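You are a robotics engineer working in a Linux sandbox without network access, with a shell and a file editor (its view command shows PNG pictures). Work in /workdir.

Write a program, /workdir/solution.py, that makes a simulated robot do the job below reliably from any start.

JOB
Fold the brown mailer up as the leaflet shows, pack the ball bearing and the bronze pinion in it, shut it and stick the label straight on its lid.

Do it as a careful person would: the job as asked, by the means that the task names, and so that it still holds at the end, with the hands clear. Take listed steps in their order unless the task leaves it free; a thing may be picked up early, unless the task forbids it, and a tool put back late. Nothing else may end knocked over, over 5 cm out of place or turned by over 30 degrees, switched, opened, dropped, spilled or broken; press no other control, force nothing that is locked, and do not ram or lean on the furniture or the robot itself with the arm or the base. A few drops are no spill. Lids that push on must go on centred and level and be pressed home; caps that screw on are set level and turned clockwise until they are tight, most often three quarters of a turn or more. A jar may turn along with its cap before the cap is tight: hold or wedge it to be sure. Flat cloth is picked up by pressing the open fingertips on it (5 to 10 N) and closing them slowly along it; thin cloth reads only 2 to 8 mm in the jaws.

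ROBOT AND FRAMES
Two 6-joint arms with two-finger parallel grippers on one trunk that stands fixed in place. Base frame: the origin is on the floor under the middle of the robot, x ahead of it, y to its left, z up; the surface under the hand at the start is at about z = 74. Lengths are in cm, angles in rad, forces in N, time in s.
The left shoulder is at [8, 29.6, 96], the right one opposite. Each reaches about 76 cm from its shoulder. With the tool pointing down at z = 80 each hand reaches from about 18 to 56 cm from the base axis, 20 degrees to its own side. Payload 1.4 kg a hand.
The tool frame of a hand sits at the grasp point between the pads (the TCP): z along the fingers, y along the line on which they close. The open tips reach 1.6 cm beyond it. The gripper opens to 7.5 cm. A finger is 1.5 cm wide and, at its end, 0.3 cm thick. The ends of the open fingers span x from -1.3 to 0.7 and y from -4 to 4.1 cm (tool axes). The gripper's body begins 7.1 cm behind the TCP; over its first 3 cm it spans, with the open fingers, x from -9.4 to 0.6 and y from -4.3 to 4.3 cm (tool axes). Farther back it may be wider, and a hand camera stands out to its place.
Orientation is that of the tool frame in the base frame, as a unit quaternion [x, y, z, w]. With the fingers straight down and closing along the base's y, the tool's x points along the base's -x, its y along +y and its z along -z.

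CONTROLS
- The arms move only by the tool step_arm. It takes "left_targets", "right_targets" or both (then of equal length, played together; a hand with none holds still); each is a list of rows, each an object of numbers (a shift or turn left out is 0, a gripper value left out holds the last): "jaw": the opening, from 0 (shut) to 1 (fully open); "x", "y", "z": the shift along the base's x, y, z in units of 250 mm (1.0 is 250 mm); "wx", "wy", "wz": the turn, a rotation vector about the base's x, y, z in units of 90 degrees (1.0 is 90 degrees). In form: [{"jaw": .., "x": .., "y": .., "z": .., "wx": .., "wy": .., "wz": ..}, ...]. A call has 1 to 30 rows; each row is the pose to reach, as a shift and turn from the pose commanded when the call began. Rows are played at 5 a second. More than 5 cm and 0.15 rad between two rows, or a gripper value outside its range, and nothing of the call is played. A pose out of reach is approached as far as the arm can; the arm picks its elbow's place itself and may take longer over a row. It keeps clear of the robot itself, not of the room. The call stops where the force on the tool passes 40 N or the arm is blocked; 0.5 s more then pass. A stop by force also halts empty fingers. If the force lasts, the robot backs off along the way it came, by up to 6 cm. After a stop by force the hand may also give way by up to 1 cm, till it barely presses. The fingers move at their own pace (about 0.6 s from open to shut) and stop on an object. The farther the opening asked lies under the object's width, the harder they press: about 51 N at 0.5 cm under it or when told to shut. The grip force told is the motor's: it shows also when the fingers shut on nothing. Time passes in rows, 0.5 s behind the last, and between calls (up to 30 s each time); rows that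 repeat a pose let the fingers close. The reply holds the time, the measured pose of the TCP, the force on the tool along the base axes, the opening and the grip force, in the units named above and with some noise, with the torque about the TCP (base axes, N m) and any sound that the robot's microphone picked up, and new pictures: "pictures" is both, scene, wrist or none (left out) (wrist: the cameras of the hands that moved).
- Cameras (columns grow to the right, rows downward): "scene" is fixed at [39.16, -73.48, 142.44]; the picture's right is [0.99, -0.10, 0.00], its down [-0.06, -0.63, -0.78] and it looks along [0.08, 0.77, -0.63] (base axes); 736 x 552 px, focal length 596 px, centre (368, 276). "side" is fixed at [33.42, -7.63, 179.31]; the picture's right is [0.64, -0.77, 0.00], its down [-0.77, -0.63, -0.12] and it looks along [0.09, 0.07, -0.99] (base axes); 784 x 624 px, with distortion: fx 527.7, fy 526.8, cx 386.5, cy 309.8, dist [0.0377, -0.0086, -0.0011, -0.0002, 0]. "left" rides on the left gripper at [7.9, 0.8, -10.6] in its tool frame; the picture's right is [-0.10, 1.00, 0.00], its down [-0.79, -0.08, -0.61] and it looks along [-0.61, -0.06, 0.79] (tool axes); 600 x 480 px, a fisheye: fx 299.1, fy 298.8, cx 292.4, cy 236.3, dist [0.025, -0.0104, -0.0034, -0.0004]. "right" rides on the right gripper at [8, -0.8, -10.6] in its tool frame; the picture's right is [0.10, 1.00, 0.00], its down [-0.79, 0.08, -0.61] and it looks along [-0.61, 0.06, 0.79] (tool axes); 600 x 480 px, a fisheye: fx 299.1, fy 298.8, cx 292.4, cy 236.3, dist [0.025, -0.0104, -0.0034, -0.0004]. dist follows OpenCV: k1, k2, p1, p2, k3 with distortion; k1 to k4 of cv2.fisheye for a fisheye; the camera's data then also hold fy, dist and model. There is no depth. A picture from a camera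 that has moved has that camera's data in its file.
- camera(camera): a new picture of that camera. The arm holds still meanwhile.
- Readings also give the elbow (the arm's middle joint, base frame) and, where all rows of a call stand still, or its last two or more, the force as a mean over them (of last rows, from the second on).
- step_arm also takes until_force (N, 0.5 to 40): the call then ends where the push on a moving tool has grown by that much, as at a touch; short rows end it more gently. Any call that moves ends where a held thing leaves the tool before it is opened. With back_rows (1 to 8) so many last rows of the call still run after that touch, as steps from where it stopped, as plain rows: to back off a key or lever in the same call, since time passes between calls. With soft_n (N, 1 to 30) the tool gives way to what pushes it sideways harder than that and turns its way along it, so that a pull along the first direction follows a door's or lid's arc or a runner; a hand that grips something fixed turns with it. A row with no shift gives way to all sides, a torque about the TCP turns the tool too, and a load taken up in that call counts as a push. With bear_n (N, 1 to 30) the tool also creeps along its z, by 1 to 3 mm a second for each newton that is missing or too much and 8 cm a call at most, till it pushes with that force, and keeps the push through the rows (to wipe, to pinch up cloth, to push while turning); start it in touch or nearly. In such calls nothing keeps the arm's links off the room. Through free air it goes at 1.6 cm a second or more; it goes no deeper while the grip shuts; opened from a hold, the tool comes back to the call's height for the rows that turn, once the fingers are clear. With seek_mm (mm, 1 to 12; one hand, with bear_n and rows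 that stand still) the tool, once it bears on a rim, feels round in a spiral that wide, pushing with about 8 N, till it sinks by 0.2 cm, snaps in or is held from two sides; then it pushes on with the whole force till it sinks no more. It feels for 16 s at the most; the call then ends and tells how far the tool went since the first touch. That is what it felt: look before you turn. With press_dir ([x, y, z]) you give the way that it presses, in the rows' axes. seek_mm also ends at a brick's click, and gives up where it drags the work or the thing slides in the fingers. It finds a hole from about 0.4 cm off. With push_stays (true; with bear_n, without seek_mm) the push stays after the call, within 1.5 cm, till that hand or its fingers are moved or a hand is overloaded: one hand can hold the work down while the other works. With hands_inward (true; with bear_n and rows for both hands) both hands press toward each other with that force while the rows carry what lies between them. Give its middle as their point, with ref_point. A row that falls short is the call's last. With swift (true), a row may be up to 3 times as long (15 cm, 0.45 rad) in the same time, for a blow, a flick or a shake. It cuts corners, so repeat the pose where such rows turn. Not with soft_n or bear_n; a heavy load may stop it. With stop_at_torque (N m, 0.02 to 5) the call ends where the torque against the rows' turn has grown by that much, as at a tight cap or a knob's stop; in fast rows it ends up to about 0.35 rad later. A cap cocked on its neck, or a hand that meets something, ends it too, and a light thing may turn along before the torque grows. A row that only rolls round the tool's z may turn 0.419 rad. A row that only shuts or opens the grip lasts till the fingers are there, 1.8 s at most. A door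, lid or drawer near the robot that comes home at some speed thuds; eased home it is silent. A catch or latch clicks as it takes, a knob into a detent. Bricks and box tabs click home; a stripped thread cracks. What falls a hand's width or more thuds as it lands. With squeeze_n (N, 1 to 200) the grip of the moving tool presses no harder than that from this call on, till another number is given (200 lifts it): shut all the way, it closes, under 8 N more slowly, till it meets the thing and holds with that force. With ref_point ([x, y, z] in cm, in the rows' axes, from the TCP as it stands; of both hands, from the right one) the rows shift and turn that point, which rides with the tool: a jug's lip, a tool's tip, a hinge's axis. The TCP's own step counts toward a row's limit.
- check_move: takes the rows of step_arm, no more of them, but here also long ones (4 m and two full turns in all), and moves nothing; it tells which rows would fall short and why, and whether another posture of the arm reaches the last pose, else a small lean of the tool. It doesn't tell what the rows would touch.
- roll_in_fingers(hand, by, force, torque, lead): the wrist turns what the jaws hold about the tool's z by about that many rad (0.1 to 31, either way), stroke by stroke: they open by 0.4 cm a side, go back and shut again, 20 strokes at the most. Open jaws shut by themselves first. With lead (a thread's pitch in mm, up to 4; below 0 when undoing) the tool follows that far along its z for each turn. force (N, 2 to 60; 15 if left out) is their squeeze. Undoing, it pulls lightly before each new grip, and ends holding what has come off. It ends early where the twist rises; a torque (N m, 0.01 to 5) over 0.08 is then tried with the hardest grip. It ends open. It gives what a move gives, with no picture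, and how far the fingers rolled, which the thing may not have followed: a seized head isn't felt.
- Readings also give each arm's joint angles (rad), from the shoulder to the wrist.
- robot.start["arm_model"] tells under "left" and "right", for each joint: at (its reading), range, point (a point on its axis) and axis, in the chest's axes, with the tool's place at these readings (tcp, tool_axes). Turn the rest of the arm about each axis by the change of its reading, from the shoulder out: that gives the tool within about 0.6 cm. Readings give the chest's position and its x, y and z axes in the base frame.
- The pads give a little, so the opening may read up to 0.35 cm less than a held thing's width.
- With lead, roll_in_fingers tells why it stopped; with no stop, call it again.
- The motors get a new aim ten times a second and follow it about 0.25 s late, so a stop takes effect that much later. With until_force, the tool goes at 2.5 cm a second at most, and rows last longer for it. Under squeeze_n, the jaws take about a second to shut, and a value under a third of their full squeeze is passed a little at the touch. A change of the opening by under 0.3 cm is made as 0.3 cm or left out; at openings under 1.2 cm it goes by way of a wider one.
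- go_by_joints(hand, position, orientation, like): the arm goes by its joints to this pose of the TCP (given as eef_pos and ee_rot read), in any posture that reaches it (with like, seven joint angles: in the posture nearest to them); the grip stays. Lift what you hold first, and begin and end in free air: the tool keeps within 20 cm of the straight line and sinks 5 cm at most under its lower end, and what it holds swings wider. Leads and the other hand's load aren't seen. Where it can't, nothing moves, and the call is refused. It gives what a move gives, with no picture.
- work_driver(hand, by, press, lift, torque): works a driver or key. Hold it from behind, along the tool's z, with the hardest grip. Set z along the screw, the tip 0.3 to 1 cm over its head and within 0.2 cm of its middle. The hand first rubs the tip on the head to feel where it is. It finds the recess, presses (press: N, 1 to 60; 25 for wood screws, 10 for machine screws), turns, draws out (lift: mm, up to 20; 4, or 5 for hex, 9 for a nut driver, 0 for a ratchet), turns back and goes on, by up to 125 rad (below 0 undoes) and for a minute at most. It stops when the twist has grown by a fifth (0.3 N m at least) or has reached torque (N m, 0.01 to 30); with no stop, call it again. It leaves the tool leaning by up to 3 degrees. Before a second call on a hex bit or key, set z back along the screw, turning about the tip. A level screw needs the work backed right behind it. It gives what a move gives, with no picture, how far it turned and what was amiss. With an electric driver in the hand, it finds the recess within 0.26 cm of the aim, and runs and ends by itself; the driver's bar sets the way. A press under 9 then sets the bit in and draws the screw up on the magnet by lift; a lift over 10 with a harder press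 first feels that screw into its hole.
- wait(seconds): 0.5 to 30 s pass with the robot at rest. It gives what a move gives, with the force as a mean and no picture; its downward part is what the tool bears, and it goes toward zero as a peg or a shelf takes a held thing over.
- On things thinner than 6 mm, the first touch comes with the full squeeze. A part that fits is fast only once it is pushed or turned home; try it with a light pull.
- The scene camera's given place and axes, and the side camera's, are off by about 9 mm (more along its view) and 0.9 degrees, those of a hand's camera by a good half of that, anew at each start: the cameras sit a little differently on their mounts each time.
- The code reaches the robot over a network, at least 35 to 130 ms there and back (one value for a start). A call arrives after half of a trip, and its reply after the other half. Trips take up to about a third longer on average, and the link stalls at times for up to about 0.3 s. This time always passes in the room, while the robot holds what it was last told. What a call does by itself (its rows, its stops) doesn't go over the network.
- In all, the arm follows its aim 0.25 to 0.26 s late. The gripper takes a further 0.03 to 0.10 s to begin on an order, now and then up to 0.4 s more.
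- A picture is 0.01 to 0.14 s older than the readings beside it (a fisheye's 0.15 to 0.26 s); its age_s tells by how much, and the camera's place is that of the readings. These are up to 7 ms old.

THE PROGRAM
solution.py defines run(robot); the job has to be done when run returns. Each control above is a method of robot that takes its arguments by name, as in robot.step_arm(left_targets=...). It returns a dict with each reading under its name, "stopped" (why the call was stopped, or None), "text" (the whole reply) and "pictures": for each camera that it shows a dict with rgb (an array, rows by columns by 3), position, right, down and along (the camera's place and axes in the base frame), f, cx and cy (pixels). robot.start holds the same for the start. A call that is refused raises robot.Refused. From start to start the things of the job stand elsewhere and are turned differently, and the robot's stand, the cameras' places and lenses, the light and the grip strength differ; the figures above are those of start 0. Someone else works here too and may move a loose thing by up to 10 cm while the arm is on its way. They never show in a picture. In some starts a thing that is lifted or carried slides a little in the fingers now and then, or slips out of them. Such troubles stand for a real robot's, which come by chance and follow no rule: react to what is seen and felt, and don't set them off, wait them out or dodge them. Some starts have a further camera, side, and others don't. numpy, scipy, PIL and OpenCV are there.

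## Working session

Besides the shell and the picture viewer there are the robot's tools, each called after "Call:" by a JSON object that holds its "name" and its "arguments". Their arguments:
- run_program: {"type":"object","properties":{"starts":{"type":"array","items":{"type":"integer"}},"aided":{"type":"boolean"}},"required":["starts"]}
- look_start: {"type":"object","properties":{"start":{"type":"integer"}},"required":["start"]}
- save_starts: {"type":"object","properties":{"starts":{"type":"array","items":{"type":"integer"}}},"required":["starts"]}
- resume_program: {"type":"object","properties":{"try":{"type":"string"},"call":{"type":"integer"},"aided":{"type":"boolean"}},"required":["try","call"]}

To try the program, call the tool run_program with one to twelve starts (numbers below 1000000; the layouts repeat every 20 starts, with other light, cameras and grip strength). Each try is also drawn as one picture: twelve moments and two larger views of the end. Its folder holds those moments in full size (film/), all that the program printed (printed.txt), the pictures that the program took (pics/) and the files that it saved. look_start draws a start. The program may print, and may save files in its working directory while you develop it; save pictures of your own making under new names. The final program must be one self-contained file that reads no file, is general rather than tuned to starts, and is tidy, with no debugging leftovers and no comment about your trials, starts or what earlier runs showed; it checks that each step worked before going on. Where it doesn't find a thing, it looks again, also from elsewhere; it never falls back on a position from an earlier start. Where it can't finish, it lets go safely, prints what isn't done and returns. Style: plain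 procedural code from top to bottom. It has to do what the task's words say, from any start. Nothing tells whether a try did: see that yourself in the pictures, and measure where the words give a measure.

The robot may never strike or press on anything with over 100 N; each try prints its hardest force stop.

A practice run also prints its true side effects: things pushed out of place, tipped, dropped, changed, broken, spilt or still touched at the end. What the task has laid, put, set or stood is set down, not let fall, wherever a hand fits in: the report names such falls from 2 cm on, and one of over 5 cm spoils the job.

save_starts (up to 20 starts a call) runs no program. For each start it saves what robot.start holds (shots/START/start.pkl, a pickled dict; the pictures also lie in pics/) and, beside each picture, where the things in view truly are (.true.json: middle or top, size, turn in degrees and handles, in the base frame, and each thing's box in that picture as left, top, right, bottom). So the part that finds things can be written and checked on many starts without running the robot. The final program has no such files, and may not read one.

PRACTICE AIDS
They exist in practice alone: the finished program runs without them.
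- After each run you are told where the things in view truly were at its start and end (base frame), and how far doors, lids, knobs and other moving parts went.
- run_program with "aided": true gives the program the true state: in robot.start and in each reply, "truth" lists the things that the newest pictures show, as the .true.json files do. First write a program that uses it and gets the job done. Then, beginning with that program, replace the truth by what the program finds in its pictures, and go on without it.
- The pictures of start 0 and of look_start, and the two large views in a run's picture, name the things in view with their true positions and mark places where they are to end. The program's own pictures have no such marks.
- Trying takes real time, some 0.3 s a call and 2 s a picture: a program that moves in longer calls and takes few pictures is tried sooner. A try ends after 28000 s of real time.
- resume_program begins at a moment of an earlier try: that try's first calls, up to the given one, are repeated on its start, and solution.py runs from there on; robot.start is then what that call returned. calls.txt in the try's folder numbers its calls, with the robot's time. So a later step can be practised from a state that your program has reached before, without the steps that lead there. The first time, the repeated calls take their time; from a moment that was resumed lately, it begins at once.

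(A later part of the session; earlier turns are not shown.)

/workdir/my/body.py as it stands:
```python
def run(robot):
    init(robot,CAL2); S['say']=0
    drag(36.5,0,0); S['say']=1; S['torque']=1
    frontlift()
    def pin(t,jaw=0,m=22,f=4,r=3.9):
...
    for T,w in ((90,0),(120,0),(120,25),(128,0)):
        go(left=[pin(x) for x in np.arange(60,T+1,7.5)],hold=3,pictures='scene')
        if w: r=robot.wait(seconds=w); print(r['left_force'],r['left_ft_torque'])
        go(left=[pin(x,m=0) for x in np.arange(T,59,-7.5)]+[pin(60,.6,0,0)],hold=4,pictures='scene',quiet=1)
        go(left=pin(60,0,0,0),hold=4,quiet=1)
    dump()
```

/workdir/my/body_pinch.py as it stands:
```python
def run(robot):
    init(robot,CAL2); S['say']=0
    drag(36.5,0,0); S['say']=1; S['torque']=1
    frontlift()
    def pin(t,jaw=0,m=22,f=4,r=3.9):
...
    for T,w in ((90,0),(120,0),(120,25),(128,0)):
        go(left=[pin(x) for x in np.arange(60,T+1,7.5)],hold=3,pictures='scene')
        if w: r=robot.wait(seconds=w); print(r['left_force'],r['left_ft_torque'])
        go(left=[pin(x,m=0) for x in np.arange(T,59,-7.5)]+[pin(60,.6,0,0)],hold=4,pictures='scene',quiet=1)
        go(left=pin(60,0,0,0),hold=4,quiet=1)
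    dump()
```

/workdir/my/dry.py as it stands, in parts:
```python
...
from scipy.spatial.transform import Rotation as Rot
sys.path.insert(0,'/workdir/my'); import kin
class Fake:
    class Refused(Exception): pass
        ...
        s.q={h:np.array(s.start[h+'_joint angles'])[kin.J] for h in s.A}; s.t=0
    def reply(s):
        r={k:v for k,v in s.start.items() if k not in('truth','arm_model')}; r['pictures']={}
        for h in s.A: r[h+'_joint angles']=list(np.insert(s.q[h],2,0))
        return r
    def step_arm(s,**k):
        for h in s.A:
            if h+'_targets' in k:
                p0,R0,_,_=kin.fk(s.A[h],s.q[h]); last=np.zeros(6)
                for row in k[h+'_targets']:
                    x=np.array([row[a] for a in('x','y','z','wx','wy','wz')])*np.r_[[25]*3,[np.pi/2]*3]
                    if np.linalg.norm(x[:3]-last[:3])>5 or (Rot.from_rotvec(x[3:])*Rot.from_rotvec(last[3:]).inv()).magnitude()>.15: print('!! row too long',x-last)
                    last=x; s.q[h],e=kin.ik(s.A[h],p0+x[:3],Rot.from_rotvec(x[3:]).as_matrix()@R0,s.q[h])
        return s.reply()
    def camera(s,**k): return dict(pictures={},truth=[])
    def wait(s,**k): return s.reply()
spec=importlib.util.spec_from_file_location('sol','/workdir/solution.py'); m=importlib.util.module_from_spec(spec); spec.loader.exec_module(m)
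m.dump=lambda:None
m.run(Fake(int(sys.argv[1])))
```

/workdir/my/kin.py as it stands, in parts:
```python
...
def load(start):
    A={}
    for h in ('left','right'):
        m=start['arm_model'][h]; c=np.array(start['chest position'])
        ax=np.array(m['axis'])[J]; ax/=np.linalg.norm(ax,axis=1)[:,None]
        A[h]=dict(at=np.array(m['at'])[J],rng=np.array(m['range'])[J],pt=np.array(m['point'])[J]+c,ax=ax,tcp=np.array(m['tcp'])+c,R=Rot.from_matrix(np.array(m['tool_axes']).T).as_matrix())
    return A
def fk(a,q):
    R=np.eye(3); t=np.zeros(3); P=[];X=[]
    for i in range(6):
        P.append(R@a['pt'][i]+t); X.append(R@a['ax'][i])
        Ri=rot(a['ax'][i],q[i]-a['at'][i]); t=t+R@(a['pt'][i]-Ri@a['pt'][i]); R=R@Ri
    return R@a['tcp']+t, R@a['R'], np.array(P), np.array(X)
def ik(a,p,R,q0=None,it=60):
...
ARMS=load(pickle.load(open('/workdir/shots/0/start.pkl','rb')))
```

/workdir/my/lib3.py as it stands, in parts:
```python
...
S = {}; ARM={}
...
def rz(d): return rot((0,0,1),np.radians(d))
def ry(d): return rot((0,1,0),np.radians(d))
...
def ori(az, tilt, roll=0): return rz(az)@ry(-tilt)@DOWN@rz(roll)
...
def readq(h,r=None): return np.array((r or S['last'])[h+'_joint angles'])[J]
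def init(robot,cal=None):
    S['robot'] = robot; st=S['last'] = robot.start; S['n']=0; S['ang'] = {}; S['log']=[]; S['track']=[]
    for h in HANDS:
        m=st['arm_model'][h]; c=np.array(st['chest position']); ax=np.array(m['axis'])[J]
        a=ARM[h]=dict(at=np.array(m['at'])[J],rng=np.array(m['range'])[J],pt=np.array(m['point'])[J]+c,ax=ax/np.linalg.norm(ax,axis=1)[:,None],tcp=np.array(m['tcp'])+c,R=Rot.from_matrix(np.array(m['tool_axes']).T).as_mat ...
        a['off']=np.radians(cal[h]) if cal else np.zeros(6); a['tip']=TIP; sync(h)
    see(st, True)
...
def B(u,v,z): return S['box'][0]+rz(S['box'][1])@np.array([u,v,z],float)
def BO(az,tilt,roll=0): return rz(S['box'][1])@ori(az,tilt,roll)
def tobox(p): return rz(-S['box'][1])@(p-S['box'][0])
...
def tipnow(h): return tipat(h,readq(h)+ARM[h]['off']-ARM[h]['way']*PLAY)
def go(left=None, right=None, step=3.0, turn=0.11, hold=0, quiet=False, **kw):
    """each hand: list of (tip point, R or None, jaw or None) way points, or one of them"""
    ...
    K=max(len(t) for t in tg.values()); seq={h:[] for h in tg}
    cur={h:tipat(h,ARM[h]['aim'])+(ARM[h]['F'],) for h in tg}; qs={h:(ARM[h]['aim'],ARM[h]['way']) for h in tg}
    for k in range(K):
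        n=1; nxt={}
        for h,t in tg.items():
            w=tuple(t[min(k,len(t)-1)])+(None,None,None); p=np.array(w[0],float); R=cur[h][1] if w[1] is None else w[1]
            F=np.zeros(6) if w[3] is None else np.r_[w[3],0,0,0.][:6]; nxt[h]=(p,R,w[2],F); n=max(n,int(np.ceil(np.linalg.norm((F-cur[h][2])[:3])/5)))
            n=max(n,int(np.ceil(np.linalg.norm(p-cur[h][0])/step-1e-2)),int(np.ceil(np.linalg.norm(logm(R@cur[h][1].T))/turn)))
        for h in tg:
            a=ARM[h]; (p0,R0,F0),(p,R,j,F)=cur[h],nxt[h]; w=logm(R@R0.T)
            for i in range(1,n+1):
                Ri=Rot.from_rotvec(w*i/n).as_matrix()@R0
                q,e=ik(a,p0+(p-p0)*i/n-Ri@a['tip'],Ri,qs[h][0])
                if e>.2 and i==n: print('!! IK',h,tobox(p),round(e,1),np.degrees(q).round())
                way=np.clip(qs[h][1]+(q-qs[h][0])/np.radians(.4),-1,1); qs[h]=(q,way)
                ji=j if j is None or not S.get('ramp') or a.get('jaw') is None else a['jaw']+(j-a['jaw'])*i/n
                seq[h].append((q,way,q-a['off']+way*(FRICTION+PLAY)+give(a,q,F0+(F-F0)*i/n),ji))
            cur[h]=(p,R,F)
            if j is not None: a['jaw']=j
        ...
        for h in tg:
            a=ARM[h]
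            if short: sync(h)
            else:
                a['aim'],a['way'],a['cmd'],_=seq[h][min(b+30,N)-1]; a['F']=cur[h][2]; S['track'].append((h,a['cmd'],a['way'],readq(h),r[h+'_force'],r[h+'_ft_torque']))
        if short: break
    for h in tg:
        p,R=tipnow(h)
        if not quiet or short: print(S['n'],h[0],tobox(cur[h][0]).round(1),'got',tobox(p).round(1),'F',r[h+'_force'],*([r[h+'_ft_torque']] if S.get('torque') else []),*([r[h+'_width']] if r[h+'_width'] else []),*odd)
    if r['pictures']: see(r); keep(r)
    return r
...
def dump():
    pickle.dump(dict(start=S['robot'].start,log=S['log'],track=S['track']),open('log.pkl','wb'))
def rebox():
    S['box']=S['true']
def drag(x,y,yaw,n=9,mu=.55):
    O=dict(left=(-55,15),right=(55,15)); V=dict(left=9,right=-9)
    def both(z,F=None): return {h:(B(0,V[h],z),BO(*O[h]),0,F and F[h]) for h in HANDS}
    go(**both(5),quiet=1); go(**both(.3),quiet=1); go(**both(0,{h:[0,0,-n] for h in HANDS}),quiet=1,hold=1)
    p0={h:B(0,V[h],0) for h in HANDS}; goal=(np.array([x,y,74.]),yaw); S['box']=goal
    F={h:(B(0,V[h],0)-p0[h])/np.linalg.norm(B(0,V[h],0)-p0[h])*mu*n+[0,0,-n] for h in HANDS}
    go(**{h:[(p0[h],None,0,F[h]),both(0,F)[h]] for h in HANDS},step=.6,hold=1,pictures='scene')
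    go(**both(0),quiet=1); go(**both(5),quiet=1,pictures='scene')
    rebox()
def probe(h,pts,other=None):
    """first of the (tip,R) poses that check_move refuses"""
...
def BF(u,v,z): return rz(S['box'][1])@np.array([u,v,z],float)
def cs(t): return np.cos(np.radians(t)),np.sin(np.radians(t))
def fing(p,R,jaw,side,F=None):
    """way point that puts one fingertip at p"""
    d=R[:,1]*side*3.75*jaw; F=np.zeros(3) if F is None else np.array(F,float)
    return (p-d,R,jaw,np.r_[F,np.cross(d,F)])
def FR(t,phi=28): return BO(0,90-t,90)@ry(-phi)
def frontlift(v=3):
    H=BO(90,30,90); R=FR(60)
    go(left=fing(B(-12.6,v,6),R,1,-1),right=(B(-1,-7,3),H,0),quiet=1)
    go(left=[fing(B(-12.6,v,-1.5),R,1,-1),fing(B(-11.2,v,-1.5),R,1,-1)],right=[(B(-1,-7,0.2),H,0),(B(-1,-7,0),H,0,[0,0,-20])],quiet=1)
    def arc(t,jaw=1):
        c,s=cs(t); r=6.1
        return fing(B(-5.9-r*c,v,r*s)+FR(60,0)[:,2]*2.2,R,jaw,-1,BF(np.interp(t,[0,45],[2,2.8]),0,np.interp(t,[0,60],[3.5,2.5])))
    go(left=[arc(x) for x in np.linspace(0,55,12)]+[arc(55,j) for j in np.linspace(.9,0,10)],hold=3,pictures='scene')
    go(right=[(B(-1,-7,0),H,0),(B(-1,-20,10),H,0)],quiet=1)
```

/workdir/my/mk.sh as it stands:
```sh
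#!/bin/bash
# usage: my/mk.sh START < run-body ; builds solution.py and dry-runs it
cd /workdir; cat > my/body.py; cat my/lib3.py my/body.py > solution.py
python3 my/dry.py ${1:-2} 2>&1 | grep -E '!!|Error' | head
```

```bash
cd /workdir/my; cat > geo.py <<'E'
"""offline clearance model of the arms"""
from kin import *
from scipy.spatial import cKDTree
def boxpts(lo,hi,s=1.0):
    g=np.stack(np.meshgrid(*[np.linspace(a,b,max(2,int(round((b-a)/s))+1)) for a,b in zip(lo,hi)]),-1).reshape(-1,3)
    return g[((g==lo)|(g==hi)).any(1)]
def cyl(a,b,r,s=1.3):
    a=np.array(a,float);b=np.array(b,float); d=b-a; L=np.linalg.norm(d); d/=L; x=np.cross(d,[.3,.5,.81]); x/=np.linalg.norm(x); y=np.cross(d,x)
    t=np.linspace(0,2*np.pi,int(6.3*r/s)+3)[:-1]; ring=np.cos(t)[:,None]*x+np.sin(t)[:,None]*y
    return np.concatenate([a+d*k+r*ring for k in np.linspace(0,L,int(L/s)+2)]+[e+ring*r*.5 for e in(a,b)])
def finger(jaw,side):
    P=[]
    for z in np.r_[np.arange(1.6,-4.7,-.4),-4.7,-6]:
        x0=np.interp(z,[-6,-4.9,-4.5,-3.4,-1.6,.4,1.6],[-9.4,-9.4,-7.7,-5.7,-3.7,-1.7,-.45]); t=np.interp(z,[-4.7,-3.5,-2,-.5,1.6],[2.75,2.1,1.3,.6,.3])
        for x in np.linspace(x0,.65,int((.65-x0)/.6)+2):
            for y in (0,t): P.append((x,side*(3.75*jaw+y),z))
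    return np.array(P)
def tool(h,jaw):
    k=1 if h=='left' else -1
    return dict(fm=finger(jaw,-1),fp=finger(jaw,1),plate=boxpts((-9.4,-4.3,-9.5),(.6,4.3,-6.5)),motor=cyl((-4.4,0,-9),(-4.4,0,-16),3),
      cam=np.r_[boxpts((7.6,.8*k-1.2,-12.9),(10,.8*k+1.2,-10.6)),np.linspace((0,0,-9),(8,.8*k,-11.7),8)])
TOOLS={}
def parts(h,q,jaw=0,a=None):
    p,R,P,X=fk(a or ARMS[h],q); key=(h,round(jaw,1))
    if key not in TOOLS: TOOLS[key]=tool(*key)
    D={k:v@R.T+p for k,v in TOOLS[key].items()}
    D['j5']=cyl(P[4]-X[4]*3,P[4]+X[4]*3,3); D['w']=cyl(P[3],P[4]-X[4]*4.5,2.5); D['j6']=cyl(P[5],P[5]+X[5]*4,3); D['j4']=cyl(P[3]-X[3]*3,P[3]+X[3]*3,3)
    u=P[3]-P[2]; u/=np.linalg.norm(u); n=np.cross(u,X[2]); n*=np.sign(n[2])
    D['fore']=cyl(P[2]+u*4+n*5,P[3]-u*3,2.8,2)
    return D
def platform(D):
    return min((np.linalg.norm(np.maximum(np.c_[v[:,0]-15,v[:,2]-84],0),axis=1).min(),k) for k,v in D.items())
def between(A,Bb):
    names=np.concatenate([[k]*len(v) for k,v in Bb.items()]); t=cKDTree(np.concatenate(list(Bb.values()))); best=(99,'','')
    for k,v in A.items():
        d,i=t.query(v,distance_upper_bound=12); j=d.argmin()
        if d[j]<best[0]: best=(d[j],k,names[i[j]])
    return best
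E
cat > t8.py <<'E'
from geo import *
import re,collections
d=pickle.load(open('/workdir/runs/021_start2/probe.pkl','rb')); T=np.array([.1,0,1.6]); G=collections.defaultdict(list)
for P,O,t in d['out']:
    m=re.search(r'row (\d+): ([^;]*);',t[0]) if t else None
    if not m or int(m[1])<=1: G['none' if not m else 'first'].append(0); continue
    i=int(m[1])-1; p=(P[i][0]+P[i-1][0])/2; R=P[i][1]; q,e=ik(ARMS['left'],p-R@T,R,d['cmd']['left']); A=parts('left',q)
    if 'body' in m[2]: x=platform(A); G['body',x[1]].append(x[0])
    elif 'other' in m[2]:
        o,Ro=O[0]; x=between(A,parts('right',ik(ARMS['right'],o-Ro@T,Ro,d['cmd']['right'])[0])); G[tuple(sorted(map(str,x[1:])))].append(x[0])
    else: G[m[2]].append(0)
for k,v in sorted(G.items(),key=str): print(k,len(v),np.percentile(v,[0,20,50,80,100]).round(1))
E
python3 t8.py
```

```text
the arm can't take that pose from this posture 6 [0. 0. 0. 0. 0.]
first 8 [0. 0. 0. 0. 0.]
none 69 [0. 0. 0. 0. 0.]
('body', 'cam') 38 [0.1 0.7 1.1 1.3 1.8]
('body', 'fm') 28 [0.9 1.3 1.6 1.8 1.9]
('body', 'fp') 10 [0.8 1.3 1.5 1.7 1.9]
('body', 'j6') 1 [1.9 1.9 1.9 1.9 1.9]
('body', 'motor') 1 [2.1 2.1 2.1 2.1 2.1]
('body', 'plate') 33 [0.  0.6 0.9 1.5 2.1]
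('cam', 'cam') 1 [0.4 0.4 0.4 0.4 0.4]
('cam', 'fm') 3 [0.1 0.2 0.2 0.3 0.3]
('cam', 'fp') 4 [0.1 0.1 0.2 0.2 0.3]
('cam', 'j5') 2 [1.  1.1 1.2 1.4 1.5]
('cam', 'j6') 1 [0.6 0.6 0.6 0.6 0.6]
('cam', 'motor') 1 [0.3 0.3 0.3 0.3 0.3]
('cam', 'plate') 3 [0.1 0.1 0.1 0.3 0.4]
('cam', 'w') 2 [0.2 0.2 0.3 0.3 0.4]
('fm', 'fm') 2 [0.1 0.1 0.2 0.2 0.3]
('fm', 'fp') 6 [0.1 0.1 0.1 0.1 0.2]
('fm', 'j4') 1 [1.9 1.9 1.9 1.9 1.9]
('fm', 'j5') 3 [0.3 0.3 0.4 0.7 1. ]
('fm', 'j6') 2 [0.1 0.1 0.1 0.1 0.1]
('fm', 'motor') 1 [0.1 0.1 0.1 0.1 0.1]
('fm', 'plate') 21 [0.1 0.1 0.2 0.5 1.9]
('fm', 'w') 1 [0.3 0.3 0.3 0.3 0.3]
('fp', 'fp') 1 [0.1 0.1 0.1 0.1 0.1]
('fp', 'motor') 1 [0.1 0.1 0.1 0.1 0.1]
('fp', 'plate') 20 [0.  0.1 0.1 1.4 4.1]
('fp', 'w') 1 [1.1 1.1 1.1 1.1 1.1]
('j4', 'j5') 3 [2.  2.  2.2 2.5 2.8]
('j4', 'plate') 2 [0.9 1.  1.2 1.4 1.5]
('j5', 'plate') 10 [0.2 0.2 0.4 0.6 0.7]
('j5', 'w') 6 [0.  0.1 0.2 0.3 0.3]
('j6', 'w') 4 [0.1 0.2 0.2 0.8 1.8]
('motor', 'plate') 3 [0.1 0.1 0.1 0.2 0.2]
('plate', 'plate') 26 [0.1 0.1 0.3 1.  1.9]
('plate', 'w') 4 [0.2 0.3 0.3 0.5 0.6]
('w', 'w') 1 [1.2 1.2 1.2 1.2 1.2]
```

```bash
cd /workdir
python3 - <<'E'
s=open('/workdir/my/dry.py').read()
s=s.replace("import kin\n","import kin,geo\n")
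s=s.replace("; s.t=0","; s.t=0; s.jaw={h:1 for h in s.A}")
a=s.index("    def step_arm"); b=s.index("    def camera")
s=s[:a]+'''    def step_arm(s,**k):
        s.t+=1; hs=[h for h in s.A if h+'_targets' in k]; P0={h:kin.fk(s.A[h],s.q[h]) for h in hs}; last={h:np.zeros(6) for h in hs}; bad={}
        for i in range(len(k[hs[0]+'_targets'])):
            for h in hs:
                row=k[h+'_targets'][i]; s.jaw[h]=row.get('jaw',s.jaw[h])
                x=np.array([row[a] for a in('x','y','z','wx','wy','wz')])*np.r_[[25]*3,[np.pi/2]*3]
                if np.linalg.norm(x[:3]-last[h][:3])>5 or (Rot.from_rotvec(x[3:])*Rot.from_rotvec(last[h][3:]).inv()).magnitude()>.15: print('!! row too long',s.t,x-last[h])
                last[h]=x; s.q[h],e=kin.ik(s.A[h],P0[h][0]+x[:3],Rot.from_rotvec(x[3:]).as_matrix()@P0[h][1],s.q[h])
                if e>.3: bad[h+' range']=(-e,i,np.degrees(s.q[h]).round())
            if i%2 and i<len(k[hs[0]+'_targets'])-1: continue
            D={h:geo.parts(h,s.q[h],s.jaw[h],s.A[h]) for h in s.A}
            for h in hs:
                x=geo.platform(D[h])
                if x[0]<2.2 and x[0]<bad.get(h+' platform',(9,))[0]: bad[h+' platform']=(round(x[0],1),i,x[1])
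                for n,v in D[h].items():
                    if n[0]!='f' and v[:,2].min()<73.5: bad[h+' table']=(round(v[:,2].min()-74,1),i,n)
            x=geo.between(D['left'],D['right'])
            if x[0]<1.5 and x[0]<bad.get('arms',(9,))[0]: bad['arms']=(round(x[0],1),i,*x[1:])
        for n,v in bad.items(): print('!! call',s.t,n,*v)
        return s.reply()
'''+s[b:]
open('/workdir/my/dry.py','w').write(s)
E
time my/mk.sh 2 < my/body_pinch.py
```

```text
!! call 1 arms 0.9 16 plate plate
!! call 2 arms 1.3 0 plate plate
!! call 5 arms 0.6 2 plate plate
!! call 6 arms 0.3 0 plate plate
!! call 8 right table -0.7 6 plate
real	0m1.293s
user	0m1.440s
sys	0m0.048s
```

```bash
cd /workdir; python3 - <<'E'
s=open('/workdir/my/lib3.py').read()
s=s.replace("def rebox():\n    S['box']=S['true']","def rebox():\n    S['box']=(S['box'][0]+[.8,0,0],S['box'][1]) if S.get('dry') else S['true']")
s=s.replace("O=dict(left=(-55,15),right=(55,15))","O=dict(left=(-75,20,-75),right=(75,20,75))")
s=s.replace("H=BO(90,30,90); R=FR(60)","H=BO(90,30,90); R=FR(60,0)")
s=s.replace("c,s=cs(t); r=6.1\n","c,s=cs(t); r=6.1; R=FR(60,np.interp(t,[20,55],[0,28]))\n")
open('/workdir/my/lib3.py','w').write(s)
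s=open('/workdir/my/dry.py').read()
s=s.replace("m.dump=lambda:None","m.dump=lambda:None; m.S['dry']=1").replace("v[:,2].min()<73.5","v[:,2].min()<72.5")
open('/workdir/my/dry.py','w').write(s)
E
my/mk.sh 2 < my/body_pinch.py
```

```text
(no output)
```

Call:
{"name": "run_program", "arguments": {"starts": [2], "aided": true}}

```text
start 2: the program ran to its end; ended at 96 s after 23 calls; force stops 0; side effects: rp box front is still touched; picture: runs/022_start2/film.png
truly, at the start (base frame, cm): brown mailer middle [43.0, -0.7, 74.1], turned -83.0 degrees; ball bearing middle [45.4, 35.4, 76.0], turned -93.0 degrees; brown mailer inside top [43.4, -0.7, 74.3], turned -83.0 degrees; bronze pinion middle [55.4, 35.0, 76.0], turned -93.0 degrees; label middle [47.3, -33.3, 81.5], turned -70.0 degrees; brown mailer right front ear middle [35.6, -13.3, 74.1], turned to -0.0 degrees (shut 90.0, open 0.0); brown mailer front wall middle [34.1, -1.8, 74.1], turned to 0.0 degrees (shut 90.0, open 0.0); brown mailer right outer wall middle [44.4, -13.0, 74.1], turned to -0.0 degrees (shut 90.0, open 0.0); brown mailer right wall top middle [44.8, -16.4, 74.1], turned to 0.0 degrees (shut 90.0, open 0.0); brown mailer right inner wall middle [45.2, -19.7, 74.1], turned to 0.0 degrees (shut 90.0, open 0.0); brown mailer left front ear middle [32.9, 9.8, 74.1], turned to -0.0 degrees (shut 90.0, open 0.0); brown mailer right back ear middle [53.1, -11.2, 74.1], turned to 0.0 degrees (shut 90.0, open 0.0); brown mailer back wall middle [51.9, 0.3, 74.1], turned to -0.0 degrees (shut 90.0, open 0.0); brown mailer left outer wall middle [41.5, 11.6, 74.1], turned to -0.0 degrees (shut 90.0, open 0.0); label feeder middle [51.5, -31.7, 77.7], turned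 -70.0 degrees; brown mailer left wall top middle [41.1, 15.0, 74.1], turned to 0.0 degrees (shut 90.0, open 0.0)
truly, at the end (base frame, cm): brown mailer middle [36.1, -0.4, 74.2], turned -90.0 degrees; ball bearing middle [45.4, 35.4, 76.0], turned -93.0 degrees; brown mailer inside top [36.5, -0.4, 74.3], turned -90.0 degrees; bronze pinion middle [55.4, 35.0, 76.0], turned -93.0 degrees; label middle [47.3, -33.3, 81.5], turned -70.0 degrees; brown mailer front wall middle [28.7, -0.4, 76.8], turned to 60.6 degrees (shut 90.0, open 0.0); brown mailer left front ear middle [28.7, 11.2, 76.8], turned to 0.0 degrees (shut 90.0, open 0.0); brown mailer right inner wall middle [36.1, -19.5, 74.2], turned to -0.0 degrees (shut 90.0, open 0.0); brown mailer left outer wall middle [36.0, 12.0, 74.2], turned to 0.4 degrees (shut 90.0, open 0.0); brown mailer right wall top middle [36.1, -16.2, 74.2], turned to -0.0 degrees (shut 90.0, open 0.0); brown mailer right outer wall middle [36.1, -12.8, 74.2], turned to 0.1 degrees (shut 90.0, open 0.0); brown mailer left wall top middle [36.0, 15.4, 74.3], turned to 0.1 degrees (shut 90.0, open 0.0); brown mailer right front ear middle [28.8, -12.0, 76.7], turned to 0.0 degrees (shut 90.0, open 0.0); brown mailer right back ear middle [44.9, -11.9, 74.2], turned to 0.1 degrees (shut 90.0, open 0.0); brown mailer left inner wall middle [36.0, 18.8, 74.3], turned to 0.0 degrees (shut 90.0, open 0.0); brown mailer back wall middle [45.0, -0.3, 74.2], turned to -0.1 degrees (shut 90.0, open 0.0)
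truly, parts that move: brown mailer right front ear turns from 90 (shut) to 0 (open) degrees: -0 at the start, -0 to -0 on the way, 0 at the end; brown mailer front wall turns from 90 (shut) to 0 (open) degrees: 0 at the start, 0 to 126.3 on the way, 60.6 at the end; brown mailer right outer wall turns from 90 (shut) to 0 (open) degrees: -0 at the start, -0 to 0.1 on the way, 0.1 at the end; brown mailer right wall top turns from 90 (shut) to 0 (open) degrees: 0 at the start, 0 to 0 on the way, -0 at the end; brown mailer right inner wall turns from 90 (shut) to 0 (open) degrees: 0 at the start, 0 to 0 on the way, -0 at the end; brown mailer left front ear turns from 90 (shut) to 0 (open) degrees: -0 at the start, -0 to -0 on the way, 0 at the end; brown mailer right back ear turns from 90 (shut) to 0 (open) degrees: 0 at the start, 0 to 0.1 on the way, 0.1 at the end; brown mailer back wall turns from 90 (shut) to 0 (open) degrees: -0 at the start, -0.1 to 2.3 on the way, -0.1 at the end
   TRUE [43.0, -0.7, 74.1] 7 t0 
4 l [0. 9. 0.] got [-1.6  9.6 -0.2] F [5.3, 0.6, 9.1]
4 r [ 0. -9.  0.] got [-0.9 -9.5 -0. ] F [6.5, -1.6, 8.4]
9 l [-8.3  3.   3.1] got [-7.5  2.9  3.6] F [1.0, -0.9, -0.3] [0.29, 0.0, -0.26] 0.25
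   TRUE [37.0, 0.1, 74.1] -1 t0 F=58 
11 l [-5.9  3.   4. ] got [-5.6  3.2  4.1] F [-1.3, 2.0, 5.5] [0.08, -0.18, -0.04] 0.25
   TRUE [37.1, 0.5, 74.1] 1 t0 F=87 lo=1 lbe=1 
   TRUE [37.0, 0.5, 74.2] 0 t0 F=44 lo=1 
14 l [-4.   3.   3.5] got [-3.9  3.4  3.3] F [-1.9, 1.9, 4.1] [-0.02, -0.05, 0.02] 0.25
   TRUE [37.0, 0.1, 74.1] 1 t0 F=119 lbe=1 
   TRUE [36.8, 0.0, 74.2] 0 t0 F=62 
17 l [-4.   3.   3.5] got [-4.4  3.4  3. ] F [-2.9, 0.6, 3.3] [-0.01, -0.04, 0.0] 0.25
   TRUE [36.6, -0.5, 74.1] 1 t0 F=119 lbe=1 
[-4.2, 1.7, 1.5] [-0.02, -0.04, 0.01]
   TRUE [36.4, -0.4, 74.2] 0 t0 F=62 
20 l [-3.5  3.   3.2] got [-3.8  3.3  2.6] F [-3.8, 0.7, 2.1] [0.0, -0.02, 0.01] 0.25
   TRUE [36.9, -0.9, 74.2] 1 t0 F=126 lbe=1 
   TRUE [36.0, -0.4, 74.2] 0 t0 F=64
```

```bash
cd /workdir
my/mk.sh 2 <<'E'
def run(robot):
    init(robot,CAL2); S['say']=0
    drag(36.5,0,0); S['say']=1; S['torque']=1
    frontlift()
    def pin(t,jaw=0,m=20,f=4,r=3.9):
        c,s=cs(t); R=FR(t); d=BF(-r*c,0,r*s); F=np.array([0,0,-f])
        return (B(-5.9,3,.1)+d,R,jaw,np.r_[F,BF(0,m,0)-np.cross(d,F)])
    go(left=[pin(x) for x in np.arange(60,121,7.5)],hold=1)
    def push(t,R,jaw,r=4.6,f=3.5,rad=2):
        c,s=cs(t); return fing(B(-5.9-r*c-.15*s,3,r*s+.15-.15*c),R,jaw,-1,BF(f*s+rad*c,0,f*c-rad*s))
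    go(left=[push(120+15*k,FR(120-45*k,28-13*k),k,3.9+.7*k) for k in np.linspace(.1,1,10)],hold=1,pictures='scene')
    R=FR(75,15)
    go(left=[push(t,R,1) for t in np.arange(140,181,10)],hold=2,pictures='scene')
    go(left=push(180,R,1,f=12,rad=0),hold=2,pictures='scene')
    go(left=[push(t,R,1,f=0,rad=0) for t in np.arange(170,69,-10)],hold=2,pictures='both')
    go(left=(B(-6,15,14),R,1),hold=2,pictures='scene',quiet=1)
    dump()
E
```

```text
(no output)
```

Call:
{"name": "run_program", "arguments": {"starts": [2], "aided": true}}

```text
start 2: the program ran to its end; ended at 43 s after 16 calls; force stops 0; side effects: none; picture: runs/023_start2/film.png
truly, at the start (base frame, cm): brown mailer middle [43.0, -0.7, 74.1], turned -83.0 degrees; ball bearing middle [45.4, 35.4, 76.0], turned -93.0 degrees; brown mailer inside top [43.4, -0.7, 74.3], turned -83.0 degrees; bronze pinion middle [55.4, 35.0, 76.0], turned -93.0 degrees; label middle [47.3, -33.3, 81.5], turned -70.0 degrees; brown mailer right front ear middle [35.6, -13.3, 74.1], turned to -0.0 degrees (shut 90.0, open 0.0); brown mailer front wall middle [34.1, -1.8, 74.1], turned to 0.0 degrees (shut 90.0, open 0.0); brown mailer right outer wall middle [44.4, -13.0, 74.1], turned to -0.0 degrees (shut 90.0, open 0.0); brown mailer right wall top middle [44.8, -16.4, 74.1], turned to 0.0 degrees (shut 90.0, open 0.0); brown mailer right inner wall middle [45.2, -19.7, 74.1], turned to 0.0 degrees (shut 90.0, open 0.0); brown mailer left front ear middle [32.9, 9.8, 74.1], turned to -0.0 degrees (shut 90.0, open 0.0); brown mailer right back ear middle [53.1, -11.2, 74.1], turned to 0.0 degrees (shut 90.0, open 0.0); brown mailer back wall middle [51.9, 0.3, 74.1], turned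 to -0.0 degrees (shut 90.0, open 0.0); brown mailer left outer wall middle [41.5, 11.6, 74.1], turned to -0.0 degrees (shut 90.0, open 0.0); label feeder middle [51.5, -31.7, 77.7], turned -70.0 degrees; brown mailer left wall top middle [41.1, 15.0, 74.1], turned to 0.0 degrees (shut 90.0, open 0.0)
truly, at the end (base frame, cm): brown mailer middle [42.9, -0.5, 74.2], turned -91.0 degrees; ball bearing middle [45.4, 35.4, 76.0], turned -93.0 degrees; brown mailer inside top [43.3, -0.5, 74.3], turned -91.0 degrees; bronze pinion middle [55.4, 35.0, 76.0], turned -93.0 degrees; label middle [47.3, -33.3, 81.5], turned -70.0 degrees; brown mailer right front ear middle [35.3, -12.0, 76.6], turned to 0.0 degrees (shut 90.0, open 0.0); brown mailer right inner wall middle [42.7, -19.6, 74.2], turned to 0.0 degrees (shut 90.0, open 0.0); brown mailer right wall top middle [42.7, -16.2, 74.2], turned to 0.0 degrees (shut 90.0, open 0.0); brown mailer left front ear middle [35.6, 11.3, 76.6], turned to 0.0 degrees (shut 90.0, open 0.0); brown mailer right outer wall middle [42.8, -12.9, 74.2], turned to -0.0 degrees (shut 90.0, open 0.0); brown mailer left wall top middle [43.1, 15.3, 74.2], turned to 0.1 degrees (shut 90.0, open 0.0); brown mailer left inner wall middle [43.1, 18.7, 74.2], turned to 0.0 degrees (shut 90.0, open 0.0); brown mailer left outer wall middle [43.1, 11.9, 74.2], turned to -0.0 degrees (shut 90.0, open 0.0); label feeder middle [51.5, -31.7, 77.7], turned -70.0 degrees; brown mailer right back ear middle [51.6, -12.2, 74.2], turned to 0.1 degrees (shut 90.0, open 0.0); brown mailer front wall middle [35.4, -0.4, 76.7], turned to 58.2 degrees (shut 90.0, open 0.0)
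truly, parts that move: brown mailer right front ear turns from 90 (shut) to 0 (open) degrees: -0 at the start, -0 to -0 on the way, 0 at the end; brown mailer front wall turns from 90 (shut) to 0 (open) degrees: 0 at the start, 0 to 117.9 on the way, 58.2 at the end; brown mailer right outer wall turns from 90 (shut) to 0 (open) degrees: -0 at the start, -0 to 0.1 on the way, -0 at the end; brown mailer right wall top turns from 90 (shut) to 0 (open) degrees: 0 at the start, 0 to 0 on the way, 0 at the end; brown mailer right inner wall turns from 90 (shut) to 0 (open) degrees: 0 at the start, 0 to 0 on the way, 0 at the end; brown mailer left front ear turns from 90 (shut) to 0 (open) degrees: -0 at the start, -0 to -0 on the way, 0 at the end; brown mailer right back ear turns from 90 (shut) to 0 (open) degrees: 0 at the start, 0 to 0.1 on the way, 0.1 at the end; brown mailer back wall turns from 90 (shut) to 0 (open) degrees: -0 at the start, -0 to 2.3 on the way, -0 at the end
   TRUE [43.0, -0.7, 74.1] 7 t0 
4 l [0. 9. 0.] got [-1.7  9.6 -0.2] F [5.5, 0.9, 9.1]
4 r [ 0. -9.  0.] got [-0.9 -9.5 -0.1] F [7.4, -1.9, 9.4]
9 l [-8.3  3.   3.1] got [-7.5  2.9  3.6] F [-0.1, 0.4, -0.3] [0.14, -0.04, -0.29] 0.25
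   TRUE [37.0, 0.1, 74.1] -1 t0 F=58 
11 l [-4.   3.   3.5] got [-3.8  3.4  3.4] F [-2.5, 1.9, 4.4] [-0.07, -0.07, -0.01] 0.25
12 l [0.9 3.  4.5] got [0.7 3.7 3.7] F [2.2, -1.0, 0.4] [0.04, 0.05, -0.05] 7.48
   TRUE [41.9, -0.1, 74.2] -2 t0 F=58 lbe=1 
13 l [2.3 3.  1.3] got [0.2 4.1 0.5] F [-3.8, 1.4, 7.5] [0.01, 0.23, -0.02] 7.48
   TRUE [41.9, -0.1, 74.2] -2 t0 F=58 lbe=1 
14 l [2.3 3.  1.3] got [0.2 4.2 0.3] F [-4.7, 0.9, 14.5] [0.12, 0.5, -0.02] 7.48
   TRUE [41.9, -0.1, 74.2] -2 t0 F=58 lbe=1 
15 l [-4.   3.   5.4] got [-4.   3.   5.3] F [1.4, -1.8, 0.3] [0.03, 0.03, -0.06] 7.48
   TRUE [42.9, -0.5, 74.2] -1 t0 F=58 
   TRUE [42.9, -0.5, 74.2] -1 t0 F=58
```

```bash
cd /workdir
my/mk.sh 2 <<'E'
def run(robot):
    init(robot,CAL2); S['say']=0
    drag(36.5,0,0); S['say']=1; v=4.5
    H=BO(90,38,90); R=FR(60,0)
    go(left=fing(B(-12.6,v,6),R,1,-1),right=(B(1.3,-1.5,3),H,0),quiet=1)
    go(left=[fing(B(-12.6,v,-1.5),R,1,-1),fing(B(-11.2,v,-1.5),R,1,-1)],right=[(B(1.3,-1.5,0.3),H,0),(B(1.3,-1.5,0.1),H,0,[0,0,-27])],quiet=1)
    def arc(t,k=1):
        c,s=cs(t); R=FR(np.interp(t,[60,120],[60,80]),np.interp(t,[20,55],[0,28]))
        f=k*np.interp(t,[0,10,60,120,180],[3,5,5.5,4.5,4.5]); rad=k*np.interp(t,[0,40,90,130,180],[2,0,0,2,0])
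        p=B(-5.9-6.1*c,v,6.1*s)+FR(60,0)[:,2]*np.interp(t,[0,60],[1.8,1.3]) if t<60 else B(-5.9-4.8*c-.3*s,v,4.8*s+.15-.3*c)
        return fing(p,R,1,-1,BF(f*s+rad*c,0,f*c-rad*s))
    for a,b in ((0,50),(55,90),(95,130),(135,180)):
        go(left=[arc(x) for x in np.arange(a,b+1,5)],hold=1,pictures='scene'); print(tobox(fing(tipnow('left')[0],tipnow('left')[1],1,1)[0]))
    go(left=arc(180,3),hold=2,pictures='scene')
    go(left=[arc(t,0) for t in np.arange(170,69,-10)],hold=2,pictures='both')
    go(left=(B(-6,15,14),R,1),hold=2,pictures='scene',quiet=1)
    dump()
E
```

```text
!! call 8 right table -3.0 8 plate
```

Call:
{"name": "run_program", "arguments": {"starts": [2], "aided": true}}

```text
start 2: the program ran to its end; ended at 36 s after 15 calls; force stops 0; side effects: rp box is still touched; picture: runs/024_start2/film.png
truly, at the start (base frame, cm): brown mailer middle [43.0, -0.7, 74.1], turned -83.0 degrees; ball bearing middle [45.4, 35.4, 76.0], turned -93.0 degrees; brown mailer inside top [43.4, -0.7, 74.3], turned -83.0 degrees; bronze pinion middle [55.4, 35.0, 76.0], turned -93.0 degrees; label middle [47.3, -33.3, 81.5], turned -70.0 degrees; brown mailer right front ear middle [35.6, -13.3, 74.1], turned to -0.0 degrees (shut 90.0, open 0.0); brown mailer front wall middle [34.1, -1.8, 74.1], turned to 0.0 degrees (shut 90.0, open 0.0); brown mailer right outer wall middle [44.4, -13.0, 74.1], turned to -0.0 degrees (shut 90.0, open 0.0); brown mailer right wall top middle [44.8, -16.4, 74.1], turned to 0.0 degrees (shut 90.0, open 0.0); brown mailer right inner wall middle [45.2, -19.7, 74.1], turned to 0.0 degrees (shut 90.0, open 0.0); brown mailer left front ear middle [32.9, 9.8, 74.1], turned to -0.0 degrees (shut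 90.0, open 0.0); brown mailer right back ear middle [53.1, -11.2, 74.1], turned to 0.0 degrees (shut 90.0, open 0.0); brown mailer back wall middle [51.9, 0.3, 74.1], turned to -0.0 degrees (shut 90.0, open 0.0); brown mailer left outer wall middle [41.5, 11.6, 74.1], turned to -0.0 degrees (shut 90.0, open 0.0); label feeder middle [51.5, -31.7, 77.7], turned -70.0 degrees; brown mailer left wall top middle [41.1, 15.0, 74.1], turned to 0.0 degrees (shut 90.0, open 0.0)
truly, at the end (base frame, cm): brown mailer middle [36.5, 0.1, 74.1], turned -89.0 degrees; ball bearing middle [45.4, 35.4, 76.0], turned -93.0 degrees; brown mailer inside top [36.9, 0.1, 74.3], turned -89.0 degrees; bronze pinion middle [55.4, 35.0, 76.0], turned -93.0 degrees; label middle [47.3, -33.3, 81.5], turned -70.0 degrees; brown mailer back wall middle [45.4, 0.2, 74.2], turned to 0.0 degrees (shut 90.0, open 0.0); brown mailer front wall middle [30.4, -0.1, 77.2], turned to 86.2 degrees (shut 90.0, open 0.0); brown mailer right outer wall middle [36.7, -12.3, 74.1], turned to 0.0 degrees (shut 90.0, open 0.0); brown mailer right back ear middle [45.5, -11.4, 74.2], turned to 0.0 degrees (shut 90.0, open 0.0); brown mailer right front ear middle [29.0, -11.2, 77.0], turned to -37.0 degrees (shut 90.0, open 0.0); brown mailer left front ear middle [28.6, 11.0, 77.0], turned to -37.0 degrees (shut 90.0, open 0.0); brown mailer right wall top middle [36.8, -15.7, 74.1], turned to 0.0 degrees (shut 90.0, open 0.0); brown mailer left outer wall middle [36.2, 12.5, 74.1], turned to -0.0 degrees (shut 90.0, open 0.0); brown mailer left back ear middle [45.1, 11.8, 74.2], turned to 0.0 degrees (shut 90.0, open 0.0); brown mailer lid middle [54.2, 0.4, 74.2], turned to -0.0 degrees (shut 90.0,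 open 0.0); brown mailer left wall top middle [36.2, 15.8, 74.2], turned to 0.0 degrees (shut 90.0, open 0.0)
truly, parts that move: brown mailer right front ear turns from 90 (shut) to 0 (open) degrees: -0 at the start, -76.2 to -0 on the way, -37 at the end; brown mailer front wall turns from 90 (shut) to 0 (open) degrees: 0 at the start, 0 to 160.8 on the way, 86.2 at the end; brown mailer right outer wall turns from 90 (shut) to 0 (open) degrees: -0 at the start, -0 to -0 on the way, 0 at the end; brown mailer right wall top turns from 90 (shut) to 0 (open) degrees: 0 at the start, 0 to 0 on the way, 0 at the end; brown mailer right inner wall turns from 90 (shut) to 0 (open) degrees: 0 at the start, 0 to 0 on the way, 0 at the end; brown mailer left front ear turns from 90 (shut) to 0 (open) degrees: -0 at the start, -76.2 to -0 on the way, -37 at the end; brown mailer right back ear turns from 90 (shut) to 0 (open) degrees: 0 at the start, 0 to 0 on the way, 0 at the end; brown mailer back wall turns from 90 (shut) to 0 (open) degrees: -0 at the start, -0 to -0 on the way, 0 at the end
   TRUE [43.0, -0.7, 74.1] 7 t0 
4 l [0. 9. 0.] got [-1.8  9.5 -0.2] F [5.3, 0.1, 8.8]
4 r [ 0. -9.  0.] got [-1.  -9.4 -0.1] F [5.4, -0.7, 7.7]
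9 l [-5.9  4.5  5.3] got [-5.2  4.2  5.9] F [-1.3, -2.9, -4.2] 7.5
   TRUE [36.5, 0.1, 74.1] 1 t0 F=58 
[-8.34  4.13  3.93]
10 l [-2.7  4.5  6.2] got [-2.2  4.6  6.3] F [-4.1, -1.3, -1.1] 7.5
   TRUE [36.5, 0.1, 74.1] 1 t0 F=93 
[-5.69  4.53  4.97]
11 l [0.6 4.5 4.7] got [0.2 4.8 4.2] F [-4.2, 0.8, 2.1] 7.5
   TRUE [36.5, 0.1, 74.1] 1 t0 F=126 
[-3.48  4.77  3.59]
12 l [2.6 4.5 1.1] got [1.3 4.7 2.6] F [-5.7, 6.2, 21.2] 7.5
   TRUE [36.5, 0.1, 74.1] 1 t0 F=148 lfe=-30 rfe=-30 
[-2.48  4.63  2.21]
13 l [2.6 4.5 1.1] got [1.5 4.7 1.7] F [-1.8, 3.5, 21.5] 7.5
   TRUE [36.5, 0.1, 74.1] 1 t0 F=161 lfe=-76 rfe=-76 
14 l [-4.5  4.5  6.2] got [-4.6  4.6  6.3] F [1.8, -0.5, -0.7] 7.5
   TRUE [36.5, 0.1, 74.1] 1 t0 F=86 lfe=-37 rfe=-37 
   TRUE [36.5, 0.1, 74.1] 1 t0 F=86 rfe=-37 lfe=-37
```

```bash
cd /workdir; head -5 runs/024_start2/calls.txt | cut -c1-150
python3 - <<'E'
s=open('/workdir/my/lib3.py').read()
s=s[:s.index('def rebox')]
s=s.replace("def init(robot,cal=None):\n    S['robot'] = robot; st=S['last'] = robot.start;","""class Count:
    def __init__(s,r): s.r=r; s.start=r.start
    def __getattr__(s,n):
        def f(**k): S['calls']+=1; return getattr(s.r,n)(**k)
        return f
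def stages(robot,cal,todo):
    if RESUME:
        st=pickle.loads(RESUME); ARM.update(st['ARM']); S.update(st['S']); S.update(robot=Count(robot),last=robot.start,log=[],track=[])
        if S.get('dry'): robot.put({h:ARM[h]['cmd'] for h in HANDS},{h:ARM[h].get('jaw',1) for h in HANDS})
    else: init(robot,cal); S['stage']=0
    marks={}
    try:
        for i,f in enumerate(todo):
            if i<S['stage']: continue
            print('==',i,f[0].__name__,*f[1:],'@',S['calls']); f[0](*f[1:]); S['stage']=i+1
            marks[i+1]=(S['calls'],pickle.dumps(dict(ARM=ARM,S={k:S[k] for k in('box','true','calls','n','stage','ang')})))
    finally:
        if not S.get('dry'): pickle.dump(marks,open('marks.pkl','wb')); dump()
def init(robot,cal=None):
    S['robot'] = Count(robot); S['calls']=0; st=S['last'] = robot.start;""")
s=s.replace("print(S['n'],h[0]","print(S['calls'],h[0]")
s=s.replace("    for h in tg:\n        p,R=tipnow(h)\n","    if short and S.get('strict',1) and not kw.get('until_force'): print(odd); raise SystemExit\n    for h in tg:\n        p,R=tipnow(h)\n")
s=s.replace("if not quiet or short: print(","if (quiet is not True and quiet!=1 and quiet!=h) or short: print(")
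s+='''MIR=np.diag([1.,-1,1])
def cs(t): return np.cos(np.radians(t)),np.sin(np.radians(t))
def W(k,p,R,jaw=0,side=0,F=(0,0,0),M=(0,0,0)):
    """way point in the box frame, written for the left hand and mirrored for k=-1; side picks the fingertip that goes to p"""
    p,F,M=(np.array(x,float) for x in(p,F,M)); d=R[:,1]*side*3.75*jaw; p=p-d; M=M+np.cross(d,F)
    if k<0: p,F,M,R=MIR@p,MIR@F,-MIR@M,MIR@R@MIR
    Z=rz(S['box'][1]); return (S['box'][0]+Z@p,Z@R,jaw,np.r_[Z@F,Z@M])
def G(k,own=None,other=None,**kw):
    kw.setdefault('quiet',1)
    return go(**{('left' if k>0 else 'right'):own,('right' if k>0 else 'left'):other},**kw)
def FR(t,phi=0): return ori(0,90-t,90)@ry(-phi)
def rebox(): 
    if not S.get('dry'): S['box']=S['true']
def hold(k,u,v,n=25,R=ori(-90,38,-90)): return [W(k,(u,v,2.5),R),W(k,(u,v,.3),R),W(k,(u,v,.1),R,F=(0,0,-n))]
def unhold(k,u,v,z=3,R=ori(-90,38,-90)): return [W(k,(u,v,.3),R),W(k,(u,v,z),R)]
'''
open('/workdir/my/lib4.py','w').write(s)
s=open('/workdir/my/dry.py').read()
s=s.replace("    def reply(s):","    def put(s,q,j): s.q=dict(q); s.jaw=dict(j)\n    def reply(s):")
s=s.replace("print('!! call',s.t,n,*v)","print('!! call',m.S['calls'],n,*v)").replace("if n[0]!='f' and v[:,2].min()<72.5","if n[0]!='f' and v[:,2].min()<70")
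open('/workdir/my/dry.py','w').write(s)
E
cat > my/mk.py <<'E'
#!/usr/bin/env python3
"""mk.py START [RUN STAGE]: builds solution.py from lib4.py + st.py (resuming before STAGE of RUN) and dry-runs it"""
import sys,glob,pickle,subprocess
res=None
if len(sys.argv)>2:
    d=glob.glob('/workdir/runs/%03d_*'%int(sys.argv[2]))[0]; n,res=pickle.load(open(d+'/marks.pkl','rb'))[int(sys.argv[3])]; print('resume',d.split('/')[-1],'call',n)
open('/workdir/solution.py','w').write('RESUME=%r\n'%res+open('/workdir/my/lib4.py').read()+open('/workdir/my/st.py').read())
o=subprocess.run(['python3','/workdir/my/dry.py',sys.argv[1]],capture_output=True,text=True,cwd='/tmp')
print('\n'.join([l for l in o.stdout.split('\n') if '!!' in l][:14]),o.stderr[-600:])
E
chmod +x my/mk.py
cat > my/st.py <<'E'
def drag(x,y,yaw,n=9,mu=.55):
    R=ori(-75,20,-75)
    def both(z,F=(0,0,0)): return dict(own=W(1,(0,9,z),R,F=F),other=W(-1,(0,9,z),R,F=F))
    G(1,**both(5)); G(1,**both(.3)); a=both(0,(0,0,-n)); G(1,**a,hold=1)
    S['box']=(np.array([x,y,74.]),yaw); b=both(0); path={}
    for h in a:
        d=b[h][0]-a[h][0]; F=d/np.linalg.norm(d)*mu*n+[0,0,-n]; path[h]=[(a[h][0],None,0,F),(b[h][0],b[h][1],0,F)]
    G(1,**path,step=.6,hold=1); G(1,**both(0)); G(1,**both(5),pictures='scene'); rebox()
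def front():
    v=4.5; R=FR(60)
    G(1,W(1,(-12.6,v,6),R,1,-1),hold(-1,8.3,1.5)[0])
    G(1,[W(1,(-12.6,v,-1.5),R,1,-1),W(1,(-11.2,v,-1.5),R,1,-1)],hold(-1,8.3,1.5,20)[1:])
    def big(t,k=1):
        c,s=cs(t); f=k*np.interp(t,[0,8],[1.5,2]); return W(1,np.array([5.9-17.7*c,v,17.7*s])+R[:,2]*2,R,1,-1,(f*s+1.3*c,0,f*c-1.3*s))
    G(1,[big(t) for t in np.arange(0,46,5)],hold=1,pictures='scene',quiet='right')
    G(1,[big(t,.3) for t in np.arange(40,-1,-5)]+[W(1,(-11.4,v,-1.5),R,1,-1)],hold=1,pictures='scene')
    G(1,None,unhold(-1,8.3,1.5,4)+[W(-1,(1.3,1.5,4),ori(-90,38,-90))]+hold(-1,1.3,1.5,27),pictures='scene'); rebox()
    def arc(t,k=1):
        c,s=cs(t); R=FR(np.interp(t,[60,120],[60,80]),np.interp(t,[20,55],[0,28]))
        f=k*np.interp(t,[0,10,60,120,180],[3,5,5.5,4.5,4.5]); rad=k*np.interp(t,[0,40,90,130,180],[2,0,0,2,0])
        p=np.array([-5.9-6.1*c,v,6.1*s])+FR(60)[:,2]*np.interp(t,[0,60],[1.8,1.3]) if t<60 else (-5.9-4.8*c-.3*s,v,4.8*s+.15-.3*c)
        return W(1,p,R,1,-1,(f*s+rad*c,0,f*c-rad*s))
    G(1,[W(1,(-12.6,v,-1.5),R,1,-1),W(1,(-11.2,v,-1.5),R,1,-1)]+[arc(x) for x in np.arange(0,181,5)])
    G(1,arc(180,3),hold=2,pictures='scene',quiet=0)
    G(1,[arc(t,0) for t in np.arange(170,69,-10)]+[W(1,(-9,v,9),FR(85,25),0)],pictures='scene'); rebox()
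def frontear(k):
    R=FR(88,25); z=3.2
    if k<0: G(k,unhold(-1,1.3,1.5,9)+[W(k,(-5,12,10),R)],W(1,(0,10,10),ori(-90,38,-90))); G(k,None,[W(1,(1.3,1.5,9),ori(-90,38,-90))]+hold(1,1.3,1.5,20))
    def at(u,v,f=(0,0,0)):
        return W(k,(u,v,z),R,max(0,u+7.0)/7.5,1,f)
    G(k,[W(k,(-10,9.5,8.5),R),at(-10,9.5)],pictures='scene')
    G(k,[at(-9,11,(1,1,0)),at(-7,12,(1.5,0,0)),at(-5,12,(1.5,0,0)),at(-3.3,11.3,(1,-1,0)),at(-2.7,9.5,(0,-1.5,0)),at(-2.7,6.2,(-.5,-1.5,0))],step=.7,hold=1,pictures='both',quiet=0)
    G(k,[at(-4.5,6.2),W(k,(-6.2,6.2,z),R,0)],step=.5,hold=3,pictures='both',quiet=0)
    G(k,[at(-4.5,6.2),at(-2.7,6.2),at(-2.7,9),at(-2.7,11)],step=1,hold=1); G(k,W(k,(-2.7,11,9),R,.55,1),pictures='scene')
def run(robot):
    S['ramp']=1
    stages(robot,CAL2,[(drag,37.2,0,0),(front,),(frontear,1),(frontear,-1)])
E
my/mk.py 2
```

```text
1 4.0 s step_arm
2 5.0 s step_arm
3 6.2 s step_arm
4 10.0 s step_arm
5 11.2 s step_arm
 
```

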